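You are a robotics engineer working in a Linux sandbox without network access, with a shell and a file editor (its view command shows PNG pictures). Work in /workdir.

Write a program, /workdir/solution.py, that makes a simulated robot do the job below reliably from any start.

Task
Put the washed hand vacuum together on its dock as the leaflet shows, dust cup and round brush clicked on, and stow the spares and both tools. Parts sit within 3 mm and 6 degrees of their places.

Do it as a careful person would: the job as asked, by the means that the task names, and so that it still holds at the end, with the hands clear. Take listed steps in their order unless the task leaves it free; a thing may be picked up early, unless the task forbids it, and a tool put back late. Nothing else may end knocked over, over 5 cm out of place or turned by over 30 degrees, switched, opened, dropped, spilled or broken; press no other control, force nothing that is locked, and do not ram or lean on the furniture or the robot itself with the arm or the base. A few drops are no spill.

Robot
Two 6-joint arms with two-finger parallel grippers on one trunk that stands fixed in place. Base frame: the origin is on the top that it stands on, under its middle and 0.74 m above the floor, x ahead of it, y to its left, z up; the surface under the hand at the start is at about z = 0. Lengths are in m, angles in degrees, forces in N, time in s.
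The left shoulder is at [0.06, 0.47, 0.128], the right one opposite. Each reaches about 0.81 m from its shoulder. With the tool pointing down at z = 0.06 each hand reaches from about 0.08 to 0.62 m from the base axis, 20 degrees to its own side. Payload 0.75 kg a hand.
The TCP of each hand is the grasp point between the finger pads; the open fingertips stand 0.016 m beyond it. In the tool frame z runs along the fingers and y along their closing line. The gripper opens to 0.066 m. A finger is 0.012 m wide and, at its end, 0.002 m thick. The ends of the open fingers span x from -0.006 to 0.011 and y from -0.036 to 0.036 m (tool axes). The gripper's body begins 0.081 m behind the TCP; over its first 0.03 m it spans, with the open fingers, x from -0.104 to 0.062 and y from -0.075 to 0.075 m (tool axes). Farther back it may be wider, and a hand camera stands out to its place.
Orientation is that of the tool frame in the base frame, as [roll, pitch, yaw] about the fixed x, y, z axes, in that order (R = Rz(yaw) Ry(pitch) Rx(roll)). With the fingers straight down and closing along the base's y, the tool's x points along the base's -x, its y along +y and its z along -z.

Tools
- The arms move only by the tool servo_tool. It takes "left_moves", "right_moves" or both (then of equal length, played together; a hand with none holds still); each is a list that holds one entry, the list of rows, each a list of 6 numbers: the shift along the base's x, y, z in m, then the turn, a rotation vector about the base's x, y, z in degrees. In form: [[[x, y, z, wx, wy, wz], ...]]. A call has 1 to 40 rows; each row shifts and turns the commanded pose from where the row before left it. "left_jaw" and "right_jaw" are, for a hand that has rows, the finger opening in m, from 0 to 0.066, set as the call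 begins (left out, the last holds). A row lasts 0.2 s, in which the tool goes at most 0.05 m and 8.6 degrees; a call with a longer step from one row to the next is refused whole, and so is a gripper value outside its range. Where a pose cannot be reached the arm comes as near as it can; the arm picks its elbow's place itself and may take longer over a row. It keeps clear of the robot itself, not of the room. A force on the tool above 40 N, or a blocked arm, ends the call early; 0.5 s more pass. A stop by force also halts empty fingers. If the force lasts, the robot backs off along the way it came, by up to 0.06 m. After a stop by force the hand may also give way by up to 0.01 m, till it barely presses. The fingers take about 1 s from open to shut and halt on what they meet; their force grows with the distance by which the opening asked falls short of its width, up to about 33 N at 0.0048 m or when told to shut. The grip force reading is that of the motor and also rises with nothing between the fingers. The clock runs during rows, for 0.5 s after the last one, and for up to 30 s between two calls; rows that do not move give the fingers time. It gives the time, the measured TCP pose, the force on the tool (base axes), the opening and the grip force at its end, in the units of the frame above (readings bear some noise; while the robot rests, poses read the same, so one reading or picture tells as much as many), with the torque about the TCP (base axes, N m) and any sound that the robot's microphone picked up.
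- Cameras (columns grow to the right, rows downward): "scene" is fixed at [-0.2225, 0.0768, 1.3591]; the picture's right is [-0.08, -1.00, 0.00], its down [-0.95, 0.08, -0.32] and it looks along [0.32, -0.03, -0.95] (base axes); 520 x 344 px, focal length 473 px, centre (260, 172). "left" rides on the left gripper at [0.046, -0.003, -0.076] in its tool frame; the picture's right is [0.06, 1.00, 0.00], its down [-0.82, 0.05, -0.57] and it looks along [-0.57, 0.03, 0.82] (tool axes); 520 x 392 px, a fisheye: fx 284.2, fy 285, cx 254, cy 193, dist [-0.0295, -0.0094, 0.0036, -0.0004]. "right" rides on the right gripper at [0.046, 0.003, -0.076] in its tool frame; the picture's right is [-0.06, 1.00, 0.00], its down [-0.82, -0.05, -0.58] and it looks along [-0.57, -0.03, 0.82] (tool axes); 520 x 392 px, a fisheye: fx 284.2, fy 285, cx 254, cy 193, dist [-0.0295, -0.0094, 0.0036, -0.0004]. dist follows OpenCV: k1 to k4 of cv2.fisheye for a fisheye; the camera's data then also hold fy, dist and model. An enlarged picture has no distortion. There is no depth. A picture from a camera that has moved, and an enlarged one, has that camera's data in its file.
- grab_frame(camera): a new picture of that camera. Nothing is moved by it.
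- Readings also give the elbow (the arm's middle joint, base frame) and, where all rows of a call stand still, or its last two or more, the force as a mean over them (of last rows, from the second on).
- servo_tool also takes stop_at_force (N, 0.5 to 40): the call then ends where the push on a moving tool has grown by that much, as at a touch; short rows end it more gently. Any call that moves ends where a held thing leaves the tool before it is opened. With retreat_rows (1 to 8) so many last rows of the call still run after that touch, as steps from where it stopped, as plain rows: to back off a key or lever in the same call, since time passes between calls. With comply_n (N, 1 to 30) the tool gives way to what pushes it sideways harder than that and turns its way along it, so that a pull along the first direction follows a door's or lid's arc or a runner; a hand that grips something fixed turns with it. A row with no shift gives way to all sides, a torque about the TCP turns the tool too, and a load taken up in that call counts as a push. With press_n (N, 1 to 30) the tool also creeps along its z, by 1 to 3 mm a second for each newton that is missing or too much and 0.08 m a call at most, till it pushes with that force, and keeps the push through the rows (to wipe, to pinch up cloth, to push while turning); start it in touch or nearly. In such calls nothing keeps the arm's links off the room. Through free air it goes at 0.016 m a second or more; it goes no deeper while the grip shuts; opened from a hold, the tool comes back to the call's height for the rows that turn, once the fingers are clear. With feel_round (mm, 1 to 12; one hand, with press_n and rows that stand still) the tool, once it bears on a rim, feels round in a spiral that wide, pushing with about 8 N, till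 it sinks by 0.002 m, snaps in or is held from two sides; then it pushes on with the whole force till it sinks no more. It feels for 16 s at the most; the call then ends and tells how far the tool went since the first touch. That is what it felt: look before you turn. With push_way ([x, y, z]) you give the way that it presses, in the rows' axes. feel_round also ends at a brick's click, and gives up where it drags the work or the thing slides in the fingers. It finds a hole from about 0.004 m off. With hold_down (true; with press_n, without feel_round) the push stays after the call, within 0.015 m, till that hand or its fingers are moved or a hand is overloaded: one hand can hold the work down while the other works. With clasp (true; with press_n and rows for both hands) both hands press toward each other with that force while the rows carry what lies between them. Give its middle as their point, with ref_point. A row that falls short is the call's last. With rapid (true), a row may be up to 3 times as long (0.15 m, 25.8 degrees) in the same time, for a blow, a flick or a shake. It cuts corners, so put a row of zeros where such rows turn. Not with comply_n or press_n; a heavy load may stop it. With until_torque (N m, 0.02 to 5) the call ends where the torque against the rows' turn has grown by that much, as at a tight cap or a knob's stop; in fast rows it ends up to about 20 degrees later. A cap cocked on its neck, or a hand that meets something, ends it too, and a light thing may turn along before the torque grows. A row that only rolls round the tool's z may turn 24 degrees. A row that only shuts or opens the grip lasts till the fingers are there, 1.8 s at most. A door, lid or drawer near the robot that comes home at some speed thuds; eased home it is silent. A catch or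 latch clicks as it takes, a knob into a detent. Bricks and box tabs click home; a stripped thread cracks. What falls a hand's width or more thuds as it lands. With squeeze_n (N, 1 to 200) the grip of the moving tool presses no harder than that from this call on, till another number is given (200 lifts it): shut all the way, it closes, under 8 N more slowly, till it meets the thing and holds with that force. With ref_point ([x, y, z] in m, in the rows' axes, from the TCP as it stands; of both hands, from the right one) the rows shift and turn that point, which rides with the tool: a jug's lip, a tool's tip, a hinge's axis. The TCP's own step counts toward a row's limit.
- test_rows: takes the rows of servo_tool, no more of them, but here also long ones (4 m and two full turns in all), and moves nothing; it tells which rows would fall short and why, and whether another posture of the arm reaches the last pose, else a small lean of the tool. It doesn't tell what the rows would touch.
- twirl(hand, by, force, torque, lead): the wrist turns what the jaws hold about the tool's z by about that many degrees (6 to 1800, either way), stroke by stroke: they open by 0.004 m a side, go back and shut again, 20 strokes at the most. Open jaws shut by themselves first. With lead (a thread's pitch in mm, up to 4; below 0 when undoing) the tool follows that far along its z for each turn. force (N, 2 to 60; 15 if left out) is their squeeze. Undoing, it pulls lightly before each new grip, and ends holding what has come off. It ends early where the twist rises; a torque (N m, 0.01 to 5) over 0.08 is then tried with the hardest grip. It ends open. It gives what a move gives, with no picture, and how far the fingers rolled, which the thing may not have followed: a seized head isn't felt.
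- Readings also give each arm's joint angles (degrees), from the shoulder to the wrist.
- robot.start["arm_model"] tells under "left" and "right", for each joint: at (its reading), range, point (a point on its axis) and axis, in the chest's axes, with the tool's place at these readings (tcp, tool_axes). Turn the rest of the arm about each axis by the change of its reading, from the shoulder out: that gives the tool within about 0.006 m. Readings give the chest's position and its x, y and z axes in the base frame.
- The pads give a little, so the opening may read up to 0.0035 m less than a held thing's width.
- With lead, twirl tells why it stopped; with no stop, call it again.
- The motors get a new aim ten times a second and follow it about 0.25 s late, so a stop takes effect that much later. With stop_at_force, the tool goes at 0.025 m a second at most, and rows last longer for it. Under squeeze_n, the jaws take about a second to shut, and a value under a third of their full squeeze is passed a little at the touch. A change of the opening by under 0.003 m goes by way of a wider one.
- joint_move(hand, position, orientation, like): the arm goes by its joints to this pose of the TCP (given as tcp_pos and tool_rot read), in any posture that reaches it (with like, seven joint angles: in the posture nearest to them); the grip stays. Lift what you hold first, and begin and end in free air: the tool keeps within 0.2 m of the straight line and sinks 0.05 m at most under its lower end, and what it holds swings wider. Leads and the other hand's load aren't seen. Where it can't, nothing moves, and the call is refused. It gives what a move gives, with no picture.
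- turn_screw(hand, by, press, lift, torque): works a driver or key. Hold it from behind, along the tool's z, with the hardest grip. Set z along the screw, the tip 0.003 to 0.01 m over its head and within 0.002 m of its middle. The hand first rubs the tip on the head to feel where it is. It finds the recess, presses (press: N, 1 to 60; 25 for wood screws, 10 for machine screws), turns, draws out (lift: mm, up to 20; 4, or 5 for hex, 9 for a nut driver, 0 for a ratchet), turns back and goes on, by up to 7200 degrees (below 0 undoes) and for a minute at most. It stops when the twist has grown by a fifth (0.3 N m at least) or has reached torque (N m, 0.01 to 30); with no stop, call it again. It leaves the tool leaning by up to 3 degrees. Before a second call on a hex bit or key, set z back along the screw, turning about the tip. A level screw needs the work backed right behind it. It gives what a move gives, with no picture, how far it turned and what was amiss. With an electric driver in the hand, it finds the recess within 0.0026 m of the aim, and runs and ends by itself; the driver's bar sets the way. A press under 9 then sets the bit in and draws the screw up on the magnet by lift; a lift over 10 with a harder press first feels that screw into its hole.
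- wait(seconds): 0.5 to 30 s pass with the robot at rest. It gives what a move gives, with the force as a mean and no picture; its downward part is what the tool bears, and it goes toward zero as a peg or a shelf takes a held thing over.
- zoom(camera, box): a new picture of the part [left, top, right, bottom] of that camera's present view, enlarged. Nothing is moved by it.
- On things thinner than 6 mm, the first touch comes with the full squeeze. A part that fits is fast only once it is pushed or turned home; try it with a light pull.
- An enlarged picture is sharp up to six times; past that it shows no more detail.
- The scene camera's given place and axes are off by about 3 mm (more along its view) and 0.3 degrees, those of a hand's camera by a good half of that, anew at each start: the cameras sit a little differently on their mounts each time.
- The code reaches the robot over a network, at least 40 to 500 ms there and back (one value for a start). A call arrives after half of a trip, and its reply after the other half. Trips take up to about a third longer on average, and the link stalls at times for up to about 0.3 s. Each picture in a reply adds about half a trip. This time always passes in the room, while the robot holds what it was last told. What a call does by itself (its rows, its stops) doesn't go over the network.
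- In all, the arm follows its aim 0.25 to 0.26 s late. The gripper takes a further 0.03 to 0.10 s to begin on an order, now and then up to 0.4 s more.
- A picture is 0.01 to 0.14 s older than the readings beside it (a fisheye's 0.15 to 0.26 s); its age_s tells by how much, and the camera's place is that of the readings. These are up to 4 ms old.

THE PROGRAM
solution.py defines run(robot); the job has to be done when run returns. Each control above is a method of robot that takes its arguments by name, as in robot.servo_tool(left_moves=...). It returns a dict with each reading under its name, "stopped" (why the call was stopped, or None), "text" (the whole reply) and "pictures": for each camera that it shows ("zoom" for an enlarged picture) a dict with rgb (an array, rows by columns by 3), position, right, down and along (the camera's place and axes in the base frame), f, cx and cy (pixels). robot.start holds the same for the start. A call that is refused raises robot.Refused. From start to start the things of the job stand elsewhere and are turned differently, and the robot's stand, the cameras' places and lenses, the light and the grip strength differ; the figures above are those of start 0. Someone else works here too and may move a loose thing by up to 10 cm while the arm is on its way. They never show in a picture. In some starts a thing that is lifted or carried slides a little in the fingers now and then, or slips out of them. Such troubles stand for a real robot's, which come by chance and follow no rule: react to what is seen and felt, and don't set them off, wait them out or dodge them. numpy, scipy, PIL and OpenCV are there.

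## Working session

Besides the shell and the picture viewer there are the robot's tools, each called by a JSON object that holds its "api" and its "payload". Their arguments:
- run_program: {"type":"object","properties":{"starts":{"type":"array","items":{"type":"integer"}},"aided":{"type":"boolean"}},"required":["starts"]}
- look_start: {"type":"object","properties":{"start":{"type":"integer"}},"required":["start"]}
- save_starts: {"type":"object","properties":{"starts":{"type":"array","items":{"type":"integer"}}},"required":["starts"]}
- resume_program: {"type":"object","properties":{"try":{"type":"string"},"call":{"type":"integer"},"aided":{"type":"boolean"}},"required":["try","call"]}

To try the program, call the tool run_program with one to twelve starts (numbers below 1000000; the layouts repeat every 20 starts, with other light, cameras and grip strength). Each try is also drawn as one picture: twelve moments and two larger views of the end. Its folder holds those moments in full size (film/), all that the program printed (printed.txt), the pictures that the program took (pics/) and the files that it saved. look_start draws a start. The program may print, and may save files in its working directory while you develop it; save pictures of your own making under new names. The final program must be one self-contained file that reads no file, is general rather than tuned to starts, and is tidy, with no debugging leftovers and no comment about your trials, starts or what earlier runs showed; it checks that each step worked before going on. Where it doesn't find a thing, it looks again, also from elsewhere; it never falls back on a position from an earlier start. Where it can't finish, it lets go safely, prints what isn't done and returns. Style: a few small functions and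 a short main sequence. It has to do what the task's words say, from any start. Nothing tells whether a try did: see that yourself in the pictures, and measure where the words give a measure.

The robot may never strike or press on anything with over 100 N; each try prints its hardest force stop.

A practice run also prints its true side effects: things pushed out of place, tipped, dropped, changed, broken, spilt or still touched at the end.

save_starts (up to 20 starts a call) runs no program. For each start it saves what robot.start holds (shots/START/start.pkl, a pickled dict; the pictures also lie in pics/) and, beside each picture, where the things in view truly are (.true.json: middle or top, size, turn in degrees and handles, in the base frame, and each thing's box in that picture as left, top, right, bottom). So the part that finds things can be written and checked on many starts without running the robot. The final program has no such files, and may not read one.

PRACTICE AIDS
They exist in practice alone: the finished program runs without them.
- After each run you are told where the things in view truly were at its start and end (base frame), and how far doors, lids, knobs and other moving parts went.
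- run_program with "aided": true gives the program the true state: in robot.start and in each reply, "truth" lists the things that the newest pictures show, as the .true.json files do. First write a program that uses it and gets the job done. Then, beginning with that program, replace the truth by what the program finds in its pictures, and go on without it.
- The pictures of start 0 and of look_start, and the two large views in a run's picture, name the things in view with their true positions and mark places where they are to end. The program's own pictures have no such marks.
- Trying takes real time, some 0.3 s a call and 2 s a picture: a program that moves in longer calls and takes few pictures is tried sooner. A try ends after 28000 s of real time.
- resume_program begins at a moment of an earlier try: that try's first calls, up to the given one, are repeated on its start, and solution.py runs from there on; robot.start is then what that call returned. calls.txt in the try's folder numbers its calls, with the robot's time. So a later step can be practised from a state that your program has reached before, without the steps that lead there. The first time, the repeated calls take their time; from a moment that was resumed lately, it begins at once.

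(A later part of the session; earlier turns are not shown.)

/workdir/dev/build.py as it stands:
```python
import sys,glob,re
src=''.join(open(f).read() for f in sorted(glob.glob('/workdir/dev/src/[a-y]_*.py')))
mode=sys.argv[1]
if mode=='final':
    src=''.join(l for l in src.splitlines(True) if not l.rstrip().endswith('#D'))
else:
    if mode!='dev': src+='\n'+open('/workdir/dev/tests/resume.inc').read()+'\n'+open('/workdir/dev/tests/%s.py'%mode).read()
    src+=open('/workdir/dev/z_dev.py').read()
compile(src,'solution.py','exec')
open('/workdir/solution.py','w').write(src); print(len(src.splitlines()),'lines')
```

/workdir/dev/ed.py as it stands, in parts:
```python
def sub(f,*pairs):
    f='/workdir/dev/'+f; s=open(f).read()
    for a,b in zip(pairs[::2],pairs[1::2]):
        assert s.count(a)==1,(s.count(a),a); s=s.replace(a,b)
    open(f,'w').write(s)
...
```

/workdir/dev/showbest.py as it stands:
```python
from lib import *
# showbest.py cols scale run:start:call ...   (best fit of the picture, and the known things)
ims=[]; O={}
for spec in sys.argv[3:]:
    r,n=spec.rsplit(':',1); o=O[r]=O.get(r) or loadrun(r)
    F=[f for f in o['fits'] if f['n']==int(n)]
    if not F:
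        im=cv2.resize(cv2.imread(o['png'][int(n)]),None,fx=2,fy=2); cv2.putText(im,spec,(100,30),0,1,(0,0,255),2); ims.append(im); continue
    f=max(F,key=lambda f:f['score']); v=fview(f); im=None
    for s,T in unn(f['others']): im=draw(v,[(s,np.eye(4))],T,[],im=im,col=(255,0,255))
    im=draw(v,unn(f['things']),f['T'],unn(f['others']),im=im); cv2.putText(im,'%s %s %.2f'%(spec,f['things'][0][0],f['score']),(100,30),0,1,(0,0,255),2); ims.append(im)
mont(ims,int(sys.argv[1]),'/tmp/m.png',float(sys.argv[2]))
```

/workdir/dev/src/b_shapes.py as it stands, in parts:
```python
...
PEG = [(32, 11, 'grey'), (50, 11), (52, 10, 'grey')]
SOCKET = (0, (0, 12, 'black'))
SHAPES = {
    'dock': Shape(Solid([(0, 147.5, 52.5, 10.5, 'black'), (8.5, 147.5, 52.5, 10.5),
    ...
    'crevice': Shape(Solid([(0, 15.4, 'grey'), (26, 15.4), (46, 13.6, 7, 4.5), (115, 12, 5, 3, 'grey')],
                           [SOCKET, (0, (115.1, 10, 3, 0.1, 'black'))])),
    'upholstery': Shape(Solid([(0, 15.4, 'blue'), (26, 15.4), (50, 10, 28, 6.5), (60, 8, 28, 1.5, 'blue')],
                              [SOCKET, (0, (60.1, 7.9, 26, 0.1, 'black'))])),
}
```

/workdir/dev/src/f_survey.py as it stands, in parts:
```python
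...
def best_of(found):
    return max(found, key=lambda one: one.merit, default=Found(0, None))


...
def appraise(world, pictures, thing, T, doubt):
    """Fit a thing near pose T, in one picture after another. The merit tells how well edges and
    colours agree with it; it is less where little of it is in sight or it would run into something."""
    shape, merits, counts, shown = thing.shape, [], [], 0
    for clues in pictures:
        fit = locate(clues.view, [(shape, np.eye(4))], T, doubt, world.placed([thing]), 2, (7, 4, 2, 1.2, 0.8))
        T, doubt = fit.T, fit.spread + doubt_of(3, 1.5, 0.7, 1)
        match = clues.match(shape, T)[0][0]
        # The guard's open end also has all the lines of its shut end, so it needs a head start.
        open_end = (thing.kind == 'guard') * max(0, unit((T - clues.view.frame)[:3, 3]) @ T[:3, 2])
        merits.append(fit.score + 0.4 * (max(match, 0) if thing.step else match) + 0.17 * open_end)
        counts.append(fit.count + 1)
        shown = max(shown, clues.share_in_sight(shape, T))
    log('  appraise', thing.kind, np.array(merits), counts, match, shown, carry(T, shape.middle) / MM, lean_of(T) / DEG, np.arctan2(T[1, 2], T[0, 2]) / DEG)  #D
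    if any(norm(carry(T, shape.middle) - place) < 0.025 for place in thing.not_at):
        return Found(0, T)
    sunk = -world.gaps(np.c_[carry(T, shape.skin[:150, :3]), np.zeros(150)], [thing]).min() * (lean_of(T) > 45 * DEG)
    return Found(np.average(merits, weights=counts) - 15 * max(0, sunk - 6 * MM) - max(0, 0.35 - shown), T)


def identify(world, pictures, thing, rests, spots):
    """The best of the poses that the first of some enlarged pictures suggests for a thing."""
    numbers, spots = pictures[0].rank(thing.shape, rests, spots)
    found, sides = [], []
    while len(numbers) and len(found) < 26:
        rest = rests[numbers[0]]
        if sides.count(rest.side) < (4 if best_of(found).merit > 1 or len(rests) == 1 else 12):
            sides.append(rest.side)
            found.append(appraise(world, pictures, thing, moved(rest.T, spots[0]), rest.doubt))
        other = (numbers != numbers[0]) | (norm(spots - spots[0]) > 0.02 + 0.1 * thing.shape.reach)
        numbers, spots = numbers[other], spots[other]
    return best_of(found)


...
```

```bash
cd /workdir/dev; ./lg 25:118 0 9999 'uphol' 'sight|place|appraise|check' | head -40; ./lg 25:119 0 9999 'crevice' 'place|appraise|check' | head -50
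```

```text
9 FIND upholstery 004_scene [1.14] [340.88 -233.5 30.0] 0.0 77.9 upholstery xyz [342, -234, 30] yaw 78.0 tilt 0 foot 0
543 ===== upholstery 0.52 right 0.06 10.00
546 at [-1.98 -3.58 34.6 -0.2 0.4 0.3] upholstery xyz [342, -234, 30] yaw 78.0 tilt 0 foot 0
548 at [-0.02 -0.46 11.4 -0.2 0.4 -0.0] upholstery xyz [342, -234, 30] yaw 78.0 tilt 0 foot 0
550 at [-0.85 -0.59 0.0 -0.1 0.1 0.3] upholstery xyz [342, -234, 30] yaw 78.0 tilt 0 foot 0
553 at [0.88 -0.08 0.0 0.2 -0.0 -0.1] upholstery xyz [342, -234, 30] yaw 78.0 tilt 0 foot 0
556 lifted 54.70 [0.64 -0.8 0.2 -0.0 0.3 -0.5] upholstery xyz [342, -236, 72] yaw 79.0 tilt 0 foot 41
557 DROP upholstery [401.83 -117.68 88.7]
574 FIND upholstery 572_scene [0.0, 0.0, 0.6, 0.85] [255.19 -22.5 42.6] 178.4 19.2 upholstery xyz [260, -23, 30] yaw 19.0 tilt 180 foot 0
574 FELL upholstery xyz [260, -23, 30] yaw 19.0 tilt 180 foot 0
584 FIND upholstery 580_right [0.0, 0.0, 0.53, 0.54] [277.7 -12.33 2.4] 117.3 15.1 upholstery xyz [260, -23, 30] yaw 19.0 tilt 180 foot 0
590 FIND upholstery 587_right [0.0, 0.0, 0.48, 0.53] [260.3 -29.83 32.9] 107.6 -12.4 upholstery xyz [260, -23, 30] yaw 19.0 tilt 180 foot 0
591 TROUBLE the upholstery is not where it seemed to be
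606 FIND upholstery 604_scene [0.0, 0.0, 0.4, 0.71] [258.24 -16.9 14.6] 75.9 45.8 upholstery xyz [260, -23, 30] yaw 19.0 tilt 180 foot 0
610 FIND upholstery 608_right [0.0, 0.0, 0.94] [268.99 -8.3 17.6] 88.5 125.8 upholstery xyz [260, -23, 30] yaw 19.0 tilt 180 foot 0
620 FIND upholstery 616_right [0.0, 0.0, 0.38, 0.42] [255.17 -14.2 16.8] 71.8 18.4 upholstery xyz [260, -23, 30] yaw 19.0 tilt 180 foot 0
627 FIND upholstery 623_right [0.0, 0.0, 0.41, 0.49] [261.23 -27.1 2.0] 73.7 179.2 upholstery xyz [260, -23, 30] yaw 19.0 tilt 180 foot 0
628 TROUBLE the upholstery is not where it seemed to be
643 FIND upholstery 641_scene [0.0, 0.0, 0.31, 0.0] [259.31 -37.03 18.3] 83.8 151.0 upholstery xyz [260, -23, 30] yaw 19.0 tilt 180 foot 0
652 FIND upholstery 645_right [0.0, 0.0, 0.33, 0.43] [263.26 -36.6 21.2] 139.7 14.1 upholstery xyz [260, -23, 30] yaw 19.0 tilt 180 foot 0
659 FIND upholstery 657_scene [0.0, 0.0, 0.34, 0.0] [260.25 -33.68 18.7] 83.5 144.2 upholstery xyz [260, -23, 30] yaw 19.0 tilt 180 foot 0
662 FIND upholstery 656_left [0.0, 0.0, 0.95] [-66.89 -157.8 23.7] 73.4 51.3 upholstery xyz [260, -23, 30] yaw 19.0 tilt 180 foot 0
668 FIND upholstery 668_right [0.0, 0.0, 0.0, 0.0] upholstery xyz [260, -23, 30] yaw 19.0 tilt 180 foot 0
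671 FIND upholstery 671_right [0.0, 0.0, 0.0, 0.0] upholstery xyz [260, -23, 30] yaw 19.0 tilt 180 foot 0
672 TROUBLE the upholstery is not where it seemed to be
687 FIND upholstery 685_scene [0.0, 0.0, 0.32, 0.0] [260.43 -37.39 18.3] 83.9 153.4 upholstery xyz [260, -23, 30] yaw 19.0 tilt 180 foot 0
696 FIND upholstery 689_right [0.0, 0.0, 0.3, 0.34] [262.02 6.9 43.7] 48.4 84.5 upholstery xyz [260, -23, 30] yaw 19.0 tilt 180 foot 0
702 FIND upholstery 700_scene [0.0, 0.0, 0.34, 0.0] [260.35 -33.73 18.6] 83.7 144.8 upholstery xyz [260, -23, 30] yaw 19.0 tilt 180 foot 0
710 FIND upholstery 699_left [0.0, 0.0, 0.33, 0.38] [237.79 -16.3 25.] 90.6 96.9 upholstery xyz [260, -23, 30] yaw 19.0 tilt 180 foot 0
719 FIND upholstery 713_scene [0.0, 0.0, 0.58, 0.84] [312.03 217.2 35.6] 21.5 -69.9 upholstery xyz [260, -23, 30] yaw 19.0 tilt 180 foot 0
726 FIND upholstery 725_left [0.0, 0.0, 0.0, 0.0] upholstery xyz [260, -23, 30] yaw 19.0 tilt 180 foot 0
729 FIND upholstery 729_left [0.0, 0.0, 0.0, 0.0] upholstery xyz [260, -23, 30] yaw 19.0 tilt 180 foot 0
730 TROUBLE the upholstery is not where it seemed to be
745 FIND upholstery 743_scene [0.0, 0.0, 0.38, 0.0] [253.69 -31.99 18.2] 82.9 135.5 upholstery xyz [260, -23, 30] yaw 19.0 tilt 180 foot 0
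755 FIND upholstery 747_right [0.0, 0.0, 0.55, 0.36] [256.26 13.3 14.2] 102.2 45.6 upholstery xyz [260, -23, 30] yaw 19.0 tilt 180 foot 0
15 FIND crevice 004_scene [1.08] [201.34 -244.8 57.5] 0.0 154.0 crevice xyz [199, -242, 58] yaw 154.0 tilt 0 foot 0
629 ===== crevice 0.33 right 0.03 20.00
632 sight right crevice 0.76 191 [0.48 0.6 1.2 0.2 0.0 -0.1]
633 at [-3.74 -5.83 34.3 0.1 -0. 0.2] crevice xyz [199, -242, 58] yaw 154.0 tilt 0 foot 0
634 sight right crevice 0.75 194 [-0.13 -0.0 0.3 -0.0 -0.0 -0.0]
635 at [-2.05 -3.59 10.4 0.0 0.1 0.3] crevice xyz [199, -242, 58] yaw 154.0 tilt 0 foot 0
636 sight right crevice 0.71 195 [-0.43 -0.0 0.4 0.1 0.0 0.1]
639 at [0.6 -0.58 -0.4 -0.16 -0.0 0.3] crevice xyz [199, -242, 58] yaw 154.0 tilt 0 foot 0
640 sight right crevice 0.72 195 [-0.61 0.3 0.3 0.1 0.0 0.0]
643 at [-0.17 0.14 1.0 -0.0 0.0 -0.0] crevice xyz [199, -242, 58] yaw 154.0 tilt 0 foot 0
646 lifted 24.40 [0.58 -1.2 1.2 1.1 -0.0 -0.3] crevice xyz [198, -241, 99] yaw 154.0 tilt 1 foot 41
647 DROP crevice [344.67 -102.33 87.3]
664 FIND crevice 661_scene [0.0, 0.0, 0.49, 0.85] [145.56 170.2 58.] 26.8 -88.5 crevice xyz [340, -99, 90] yaw 99.0 tilt 0 foot 32
664 FELL crevice xyz [340, -99, 90] yaw 99.0 tilt 0 foot 32
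674 FIND crevice 669_left [0.0, 0.0, 0.04, 0.46] [134.45 159.1 27.9] 146.2 -39.8 crevice xyz [340, -99, 90] yaw 99.0 tilt 0 foot 32
680 FIND crevice 677_left [0.0, 0.0, 0.38, 0.91] [141.92 174.7 54.7] 37.5 113.6 crevice xyz [340, -99, 90] yaw 99.0 tilt 0 foot 32
680 fetch crevice 24.83 20.91 left 0.0 0.0 50.0 16.56
683 sight left crevice 0.14 149 [-3.7 8.25 -0.3 0.1 0.1 0.1]
683 TROUBLE the crevice is not where it was
698 FIND crevice 695_scene [0.0, 0.0, 0.5, 0.86] [145.62 170.3 57.8] 26.8 -88.2 crevice xyz [340, -99, 90] yaw 99.0 tilt 0 foot 32
709 FIND crevice 704_left [0.0, 0.0, 0.05, 0.45] [135.91 161.0 29.4] 146.0 -52.2 crevice xyz [340, -99, 90] yaw 99.0 tilt 0 foot 32
715 FIND crevice 712_left [0.0, 0.0, 0.36, 0.87] [135.05 156.4 24.9] 145.8 48.4 crevice xyz [340, -99, 90] yaw 99.0 tilt 0 foot 32
715 fetch crevice 49.20 9.05 left 0.0 0.0 110.0 40.28
718 sight left crevice 0.24 207 [-12.71 -4.2 -0.6 -0.1 0.2 0.1]
718 TROUBLE the crevice is not where it was
733 FIND crevice 730_scene [0.0, 0.0, 0.51, 0.87] [145.46 170.1 58.3] 26.7 -87.3 crevice xyz [340, -99, 90] yaw 99.0 tilt 0 foot 32
744 FIND crevice 739_left [0.0, 0.0, 0.07, 0.44] [142.34 178.7 57.6] 33.3 88.8 crevice xyz [340, -99, 90] yaw 99.0 tilt 0 foot 32
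750 FIND crevice 747_left [0.0, 0.0, 0.35, 0.9] [143.13 176.01 56.4] 38.1 110.3 crevice xyz [340, -99, 90] yaw 99.0 tilt 0 foot 32
750 fetch crevice 19.15 15.03 left 0.0 0.0 50.0 16.47
753 sight left crevice 0.11 151 [4.34 0.3 0.5 0.0 -0.1 -0.2]
753 TROUBLE the crevice is not where it was
768 FIND crevice 765_scene [0.0, 0.0, 0.5, 0.87] [145.5 170.09 58.5] 26.6 -85.0 crevice xyz [340, -99, 90] yaw 99.0 tilt 0 foot 32
779 FIND crevice 774_left [0.0, 0.0, 0.04, 0.45] [153.1 184.69 69.5] 29.4 136.1 crevice xyz [340, -99, 90] yaw 99.0 tilt 0 foot 32
785 FIND crevice 782_left [0.0, 0.0, 0.34, 0.86] [144.6 176.09 58.4] 29.9 172.3 crevice xyz [340, -99, 90] yaw 99.0 tilt 0 foot 32
785 fetch crevice 15.87 11.56 left 0.0 0.0 50.0 23.69
788 sight left crevice 0.13 154 [2.85 -0.1 1.2 0.1 -0.0 -0.7]
788 TROUBLE the crevice is not where it was
803 FIND crevice 800_scene [0.0, 0.0, 0.51, 0.86] [145.63 170.2 57.4] 27.0 -90.9 crevice xyz [340, -99, 90] yaw 99.0 tilt 0 foot 32
814 FIND crevice 809_left [0.0, 0.0, 0.05, 0.45] [131.29 161. 29.3] 143.9 61.4 crevice xyz [340, -99, 90] yaw 99.0 tilt 0 foot 32
820 FIND crevice 817_left [0.0, 0.0, 0.37, 0.9] [148.79 180.22 63.7] 38.7 126.0 crevice xyz [340, -99, 90] yaw 99.0 tilt 0 foot 32
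820 fetch crevice 8.71 6.72 left 0.0 0.0 0.0 38.73
```

```bash
cd /workdir/dev; ./lg 25:119 0 9999 'RESULT'; ./lg 25:118 572 591 'appraise| place' | awk '{print}' | cut -c1-110 | head -60; python3 showbest.py 4 0.4 25:118:573 25:118:574 25:118:578 25:118:581 25:118:588 25:118:662 25:118:719 25:119:664
```

```text
101 RESULT upholstery rounds 2 calls 68 doubtful [] lost [] upholstery xyz [183, -55, 30] yaw -30.0 tilt 0 foot 0
196 RESULT motor rounds 2 calls 79 doubtful ['guard'] lost [] motor xyz [190, 124, 67] yaw 59.0 tilt 0 foot 0
319 RESULT filter rounds 3 calls 108 doubtful ['guard'] lost [] filter xyz [235, 5, 28] yaw -33.0 tilt 0 foot 0 | filter xyz [302, 224, 28] yaw 36.0 tilt 0 foot 0
629 RESULT guard rounds 5 calls 310 doubtful [] lost ['guard'] guard xyz [140, 179, 26] yaw 35.0 tilt 180 foot 0
573 appraise upholstery [0.5] [230] 0.41 [257.16 -15.5 23.1] 75.5 -75.82
573 appraise upholstery [0.33] [185] 0.43 [261.5 -22.2 18.3] 85.5 -49.47
573 appraise upholstery [0.39] [127] 0.40 [254.1 -14.1 21.8] 77.9 -33.71
573 appraise upholstery [0.44] [227] 0.49 [257.6 -14.8 21.6] 77.9 -52.99
573 appraise upholstery [0.41] [229] 0.22 [262. -29.7 23.6] 75.6 114.97
573 appraise upholstery [0.29] [117] 0.33 [263.7 -21.6 18.3] 84.6 -65.40
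573 appraise upholstery [0.41] [229] 0.18 [259.0 -30.6 23.0] 76.4 106.19
573 appraise upholstery [0.48] [230] 0.50 [257.7 -16.3 21.7] 80.0 112.79
573 appraise upholstery [0.6] [231] 0.34 [258.45 -11.5 23.3] 75.1 -48.64
573 appraise upholstery [0.41] [184] 0.43 [263.8 -21.4 18.6] 84.7 -65.44
573 appraise upholstery [0.45] [228] 0.28 [255.5 -9.2 21.9] 82.6 -72.75
573 appraise upholstery [0.52] [129] 0.40 [256.9 -13.2 23.0] 78.8 -37.78
573 appraise upholstery [0.45] [126] 0.49 [255.8 -17.0 21.9] 77.1 -44.63
573 appraise upholstery [0.46] [231] 0.36 [257.2 -15.7 23.8] 76.6 -82.03
573 appraise upholstery [0.48] [226] 0.50 [258. -13.6 22.3] 79.6 -57.52
573 appraise upholstery [0.4] [123] 0.37 [261.7 -23.76 18.2] 84.1 -71.91
573 appraise upholstery [0.49] [228] 0.48 [255.4 -17.0 22.6] 76.8 -46.02
573 appraise upholstery [0.3] [190] 0.26 [278.3 -26.77 23.5] 76.6 -28.69
573 appraise upholstery [0.32] [230] 0.39 [253.4 -15.4 23.3] 77.6 140.49
573 appraise upholstery [0.33] [225] 0.25 [259.7 -37. 18.3] 83.9 72.12
573 appraise upholstery [0.33] [190] 0.35 [266.6 -23.9 23.1] 78.4 -9.24
573 appraise upholstery [0.32] [230] 0.38 [260.2 -15.5 22.0] 76.6 129.19
573 appraise upholstery [0.3] [210] 0.32 [251.21 -11.5 23.2] 78.8 151.60
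573 appraise upholstery [0.29] [184] 0.29 [264.2 -23.6 14.2] 103.6 -41.98
573 appraise upholstery [0.48] [230] 0.49 [257.9 -16.3 22.1] 79.7 112.09
573 appraise upholstery [0.3] [184] 0.24 [267.58 -18.4 14.8] 96.7 99.43
573 place upholstery 168 [256. -16. 0.] 0.60
574 appraise upholstery [0.7] [128] 0.55 [258.51 -23.3 28.3] 94.2 109.85
574 appraise upholstery [0.66] [127] 0.54 [259.1 -23.4 27.5] 94.0 107.87
574 appraise upholstery [0.62] [189] 0.58 [260.2 -23.3 22.7] 86.4 -71.43
574 appraise upholstery [0.51] [229] 0.51 [256.4 -17.1 19.9] 76.8 -45.72
574 appraise upholstery [0.66] [126] 0.59 [256.2 -18.8 28.2] 86.4 -78.94
574 appraise upholstery [0.5] [226] 0.38 [258.39 -14.6 19.8] 72.7 -71.54
574 appraise upholstery [0.33] [185] 0.29 [250.2 -16.5 30.9] 138.4 24.03
574 appraise upholstery [0.34] [229] 0.20 [262.5 -29.0 27.3] 75.7 119.89
574 appraise upholstery [0.44] [230] 0.16 [259.6 -9.1 21.0] 70.4 -49.32
574 appraise upholstery [0.42] [187] 0.46 [256.8 -13.3 25.9] 91.3 -61.04
574 appraise upholstery [0.52] [229] 0.52 [256.6 -17.1 19.1] 76.8 -45.43
574 appraise upholstery [0.51] [229] 0.47 [261.9 -22.4 28.4] 94.7 136.66
574 appraise upholstery [0.57] [189] 0.58 [259.5 -23.2 26.5] 85.9 -70.24
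574 appraise upholstery [0.37] [189] 0.41 [250.8 -16.1 32.2] 109.1 128.56
574 appraise upholstery [0.85] [183] 0.45 [255.1 -22.5 42.6] 178.4 179.01
574 appraise upholstery [0.7] [231] 0.43 [258.45 -17.0 13.9] 76.0 -45.86
574 appraise upholstery [0.46] [228] 0.44 [258.9 -13.8 17.9] 72.5 -58.72
574 appraise upholstery [0.43] [177] 0.31 [260.5 -23.0 23.1] 85.8 -69.72
574 appraise upholstery [0.43] [182] 0.34 [258.4 -23.6 27.9] 143.1 58.12
574 appraise upholstery [0.38] [227] 0.22 [261.1 -37.1 26.8] 89.4 91.28
574 appraise upholstery [0.44] [186] 0.40 [251.0 -18.3 32.1] 103.2 135.07
574 appraise upholstery [0.51] [189] 0.57 [254.1 -16.1 29.5] 103.4 135.94
574 appraise upholstery [0.46] [189] 0.41 [257.8 -25.5 33.5] 102.6 -68.04
574 appraise upholstery [0.4] [229] 0.18 [259.62 -30.6 20.6] 76.1 106.05
574 appraise upholstery [0.33] [103] 0.26 [245.3 -12.7 31.0] 106.4 154.79
574 appraise upholstery [0.45] [125] 0.49 [255.8 -17.0 19.9] 80.4 -47.72
574 place upholstery 1056 [260. -20. 0.] 0.85
581 appraise upholstery [0.65 0.32] [203, 121] 0.1 [274.7 -14.7 13.0] 99.9 -153.57
581 appraise upholstery [0.53 0.14] [203, 210] -0.0 [265.5 -17.9 19.6] 85.0 -149.19
581 appraise upholstery [0.48 0.18] [230, 186] 0.1 [256.0 -29.9 24.1] 77.2 129.84
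581 appraise upholstery [0.29 0.21] [117, 183] 0.1 [261.8 -32.9 21.2] 76.2 77.07
581 appraise upholstery [0.63 0.18] [206, 124] 0.0 [273.6 -19.5 13.7] 102.9 -160.43
581 appraise upholstery [0.3 0.15] [176, 123] -0.18 [271.6 -9.7 17.9] 84.1 25.46
```

View /tmp/m.png

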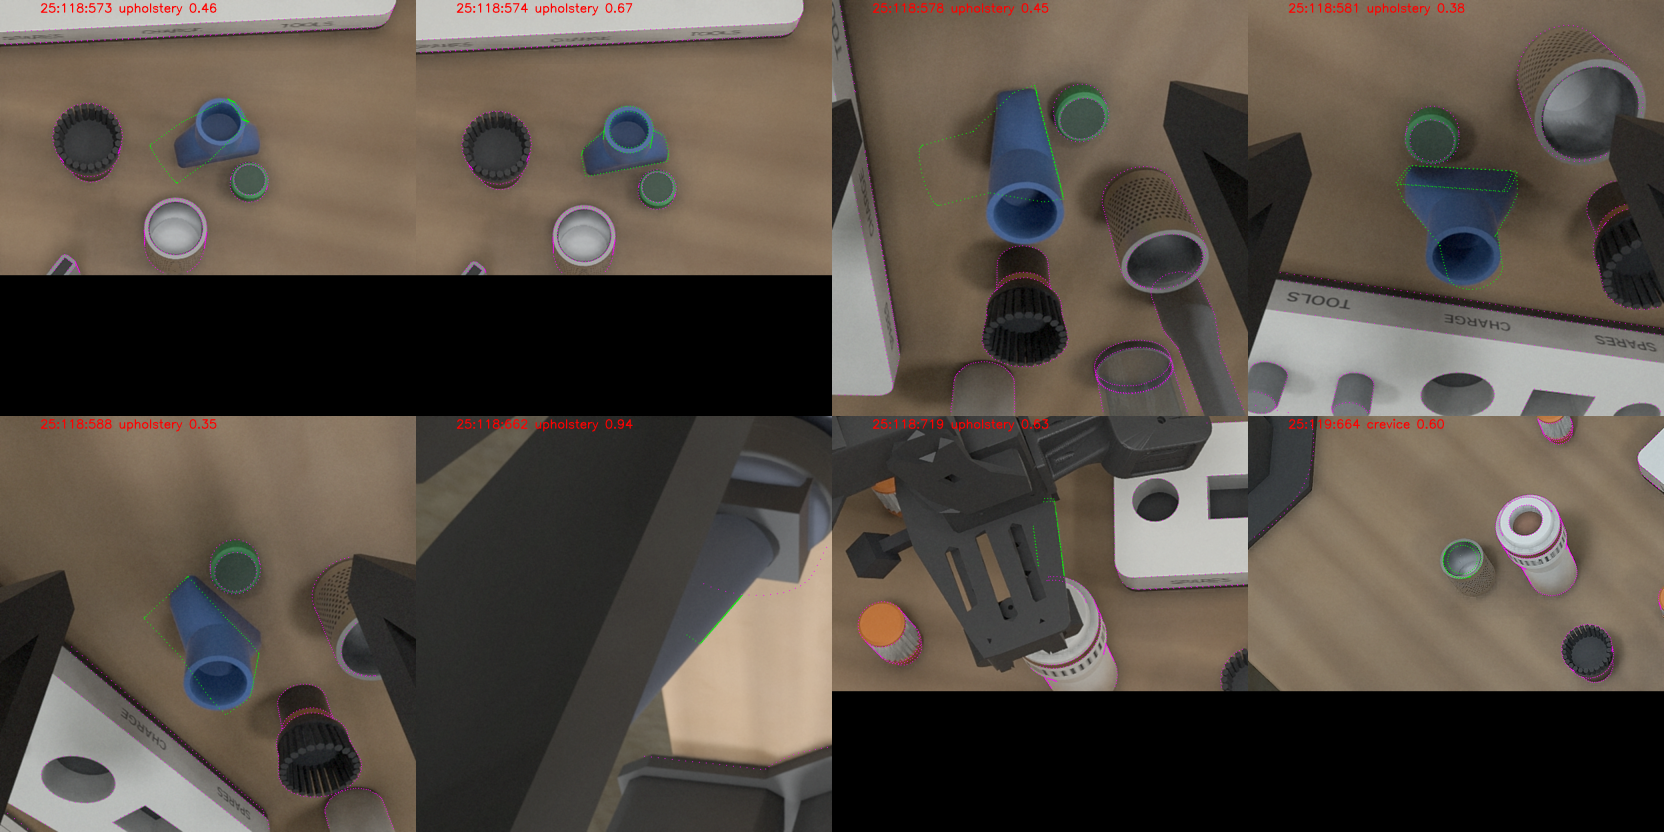

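```bash
cd /workdir/dev; export OPENBLAS_NUM_THREADS=1; python3 - <<'E'
from ed import *
sub('src/b_shapes.py',"SOCKET = (0, (0, 12, 'black'))\n","","[SOCKET, (0, (115.1","[(0, (0, 12, 'grey')), (0, (115.1","[SOCKET, (0, (60.1","[(0, (0, 12, 'blue')), (0, (60.1")
sub('src/f_survey.py',"- max(0, 0.35 - shown)","- 2 * max(0, 0.3 - shown)",
"""len(found) < 26:
        rest = rests[numbers[0]]
        if sides.count(rest.side) < (4 if best_of(found).merit > 1 or len(rests) == 1 else 12):""",
"""len(found) < 32:
        rest = rests[numbers[0]]
        tries_a_side = 2 if len(found) > 20 else 4 if best_of(found).merit > 1 or len(rests) == 1 else 12
        if sides.count(rest.side) < tries_a_side:""")
E
python3 build.py dev; cat t_find.py; (SM=a timeout 500 python3 smoke.py 54 3 | tail -4) & timeout 500 python3 t_find.py before 2>&1 | tail -30; wait
```

```text
1899 lines
from mos import *
import lib,time
np.set_printoptions(precision=0,suppress=True)
LOG=[]
lib.log=lambda *a: LOG.append(a)
View.tag=None
tag=sys.argv[1]
for r in sys.argv[2:] or RUNS:
    m=Mosaic(r,'before'); w=World(m)
    for a in w.arms: a.read(m.servo)
    lib.park_both=lambda w:None; lib.outlooks=lambda w:[(w.look,w.look(),CLEAR)]
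    for tg in ['before']+['before','after']*(tag=='after'):
        m=w.robot=Mosaic(r,tg); t0=time.time(); LOG.clear(); print(r,tg,end=' ')
        for a in w.arms: a.read(m.servo)
        survey(w)
        for a in LOG:
            if a[0]=='check': print(a[1][:3],'%.2f/%.1f'%(a[3],a[5]),end=' ')
            if a[0]=='FIND': print('|',a[1][:3],*a[3],end=' ')
        for t in w.things:
            tr=[x for x in m.truth if NAMES[x['name']]==t.kind]
            if not tr or t.kind=='leaflet': continue
            x=min(tr,key=lambda x:norm(t.middle-x['centre'])); e=norm(t.middle-x['centre'])/MM; le=abs(lean_of(t.T)/DEG-x['tilt'])
            ye=0 if t.shape.round or x['tilt']>10 else abs((yaw_of(t.T)/DEG-x['yaw']+90)%(360 if t.kind=='dock' else 180)-90)
            if e>15 or le>6 or ye>5: print('BAD %s(%d,%d,%d)'%(t.kind,e,le,ye),end=' ')
        print('lost',[t.kind for t in w.lost],'t %.0f z %d'%(time.time()-t0,m.count))
    pickle.dump([(t.kind,t.T,t.doubtful) for t in w.things],open('/tmp/w_%s.pkl'%r,'wb'))
54 mot:0 dis:0 fil:0 gua:0 cup:2 bru:0 bat:inf >7 [279 t235 way 7 8 0.00 0.36 DETOUR] bat:2 fil:3 cre:3 uph:0
The hand vacuum is together on its dock, and the spares and tools are stowed.
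calls 441 sim 378 real 8 cpu 26
3 mot:0 dis:2 fil:0 gua:0 cup:3 bru:1 bat:3 fil:0 cre:3 uph:1
16:20 before | doc 1.17 | lea 1.03 | mot 1.09 | bat 0.9 | uph 1.17 | fil 1.08 | fil 1.06 | dis 1.33 | bru 0.9 | cup 0.82 | cre 1.11 | gua 0.79 lost [] t 8 z 15
16:21 before | doc 0.52 | lea 0.53 | mot 0.39 | bat 1.23 | uph 1.29 | fil 1.13 | fil 0.3 | dis 0.88 | bru 1.2 | cup 0.32 | cre 0.4 | gua 0.39 lost ['dock', 'leaflet', 'motor', 'filter', 'cup', 'crevice', 'guard'] t 21 z 30
16:22 before | doc 1.05 | lea 1.21 | mot 0.92 | bat 0.91 | uph 1.17 | fil 0.98 | fil 0.97 | dis 1.2 | bru 0.8 | cup 0.89 | cre 1.09 | gua 0.95 lost [] t 8 z 14
16:23 before | doc 1.15 | lea 1.14 | mot 1.07 | bat 0.86 | uph 1.15 | fil 1.06 | fil 1.02 | dis 1.19 | bru 0.93 | cup 0.92 | cre 1.13 | gua 0.8 lost [] t 7 z 15
16:24 before | doc 1.17 | lea 1.18 | mot 0.81 | bat 0.83 | uph 1.25 | fil 0.96 | fil 0.99 | dis 1.27 | bru 0.93 | cup 0.89 | cre 1.12 | gua 0.87 lost [] t 7 z 15
16:25 before | doc 1.15 | lea 1.22 | mot 0.99 | bat 1.07 | uph 1.2 | fil 1.0 | fil 1.01 | dis 1.33 | bru 0.98 | cup 0.79 | cre 1.05 | gua 0.86 lost [] t 7 z 13
16:26 before | doc 1.13 | lea 1.15 | mot 1.06 | bat 0.72 | uph 1.27 | fil 1.01 | fil 1.0 | dis 1.17 | bru 0.8 | cup 0.83 | cre 1.01 | gua 0.88 lost [] t 7 z 13
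16:27 before | doc 1.21 | lea 1.18 | mot 0.89 | bat 1.02 | uph 1.26 | fil 1.03 | fil 0.93 | dis 1.21 | bru 1.02 | cup 0.91 | cre 1.09 | gua 0.98 lost [] t 7 z 13
16:28 before | doc 1.1 | lea 1.17 | mot 0.89 | bat 0.85 | uph 1.11 | fil 1.0 | fil 1.03 | dis 1.2 | bru 0.92 | cup 0.91 | cre 1.11 | gua 0.92 lost [] t 7 z 14
16:49 before | doc 1.16 | lea 1.17 | mot 0.99 | bat 0.88 | uph 1.19 | fil 1.02 | fil 1.03 | dis 1.25 | bru 1.04 | cup 0.85 | cre 1.13 | gua 0.98 lost [] t 7 z 12
```

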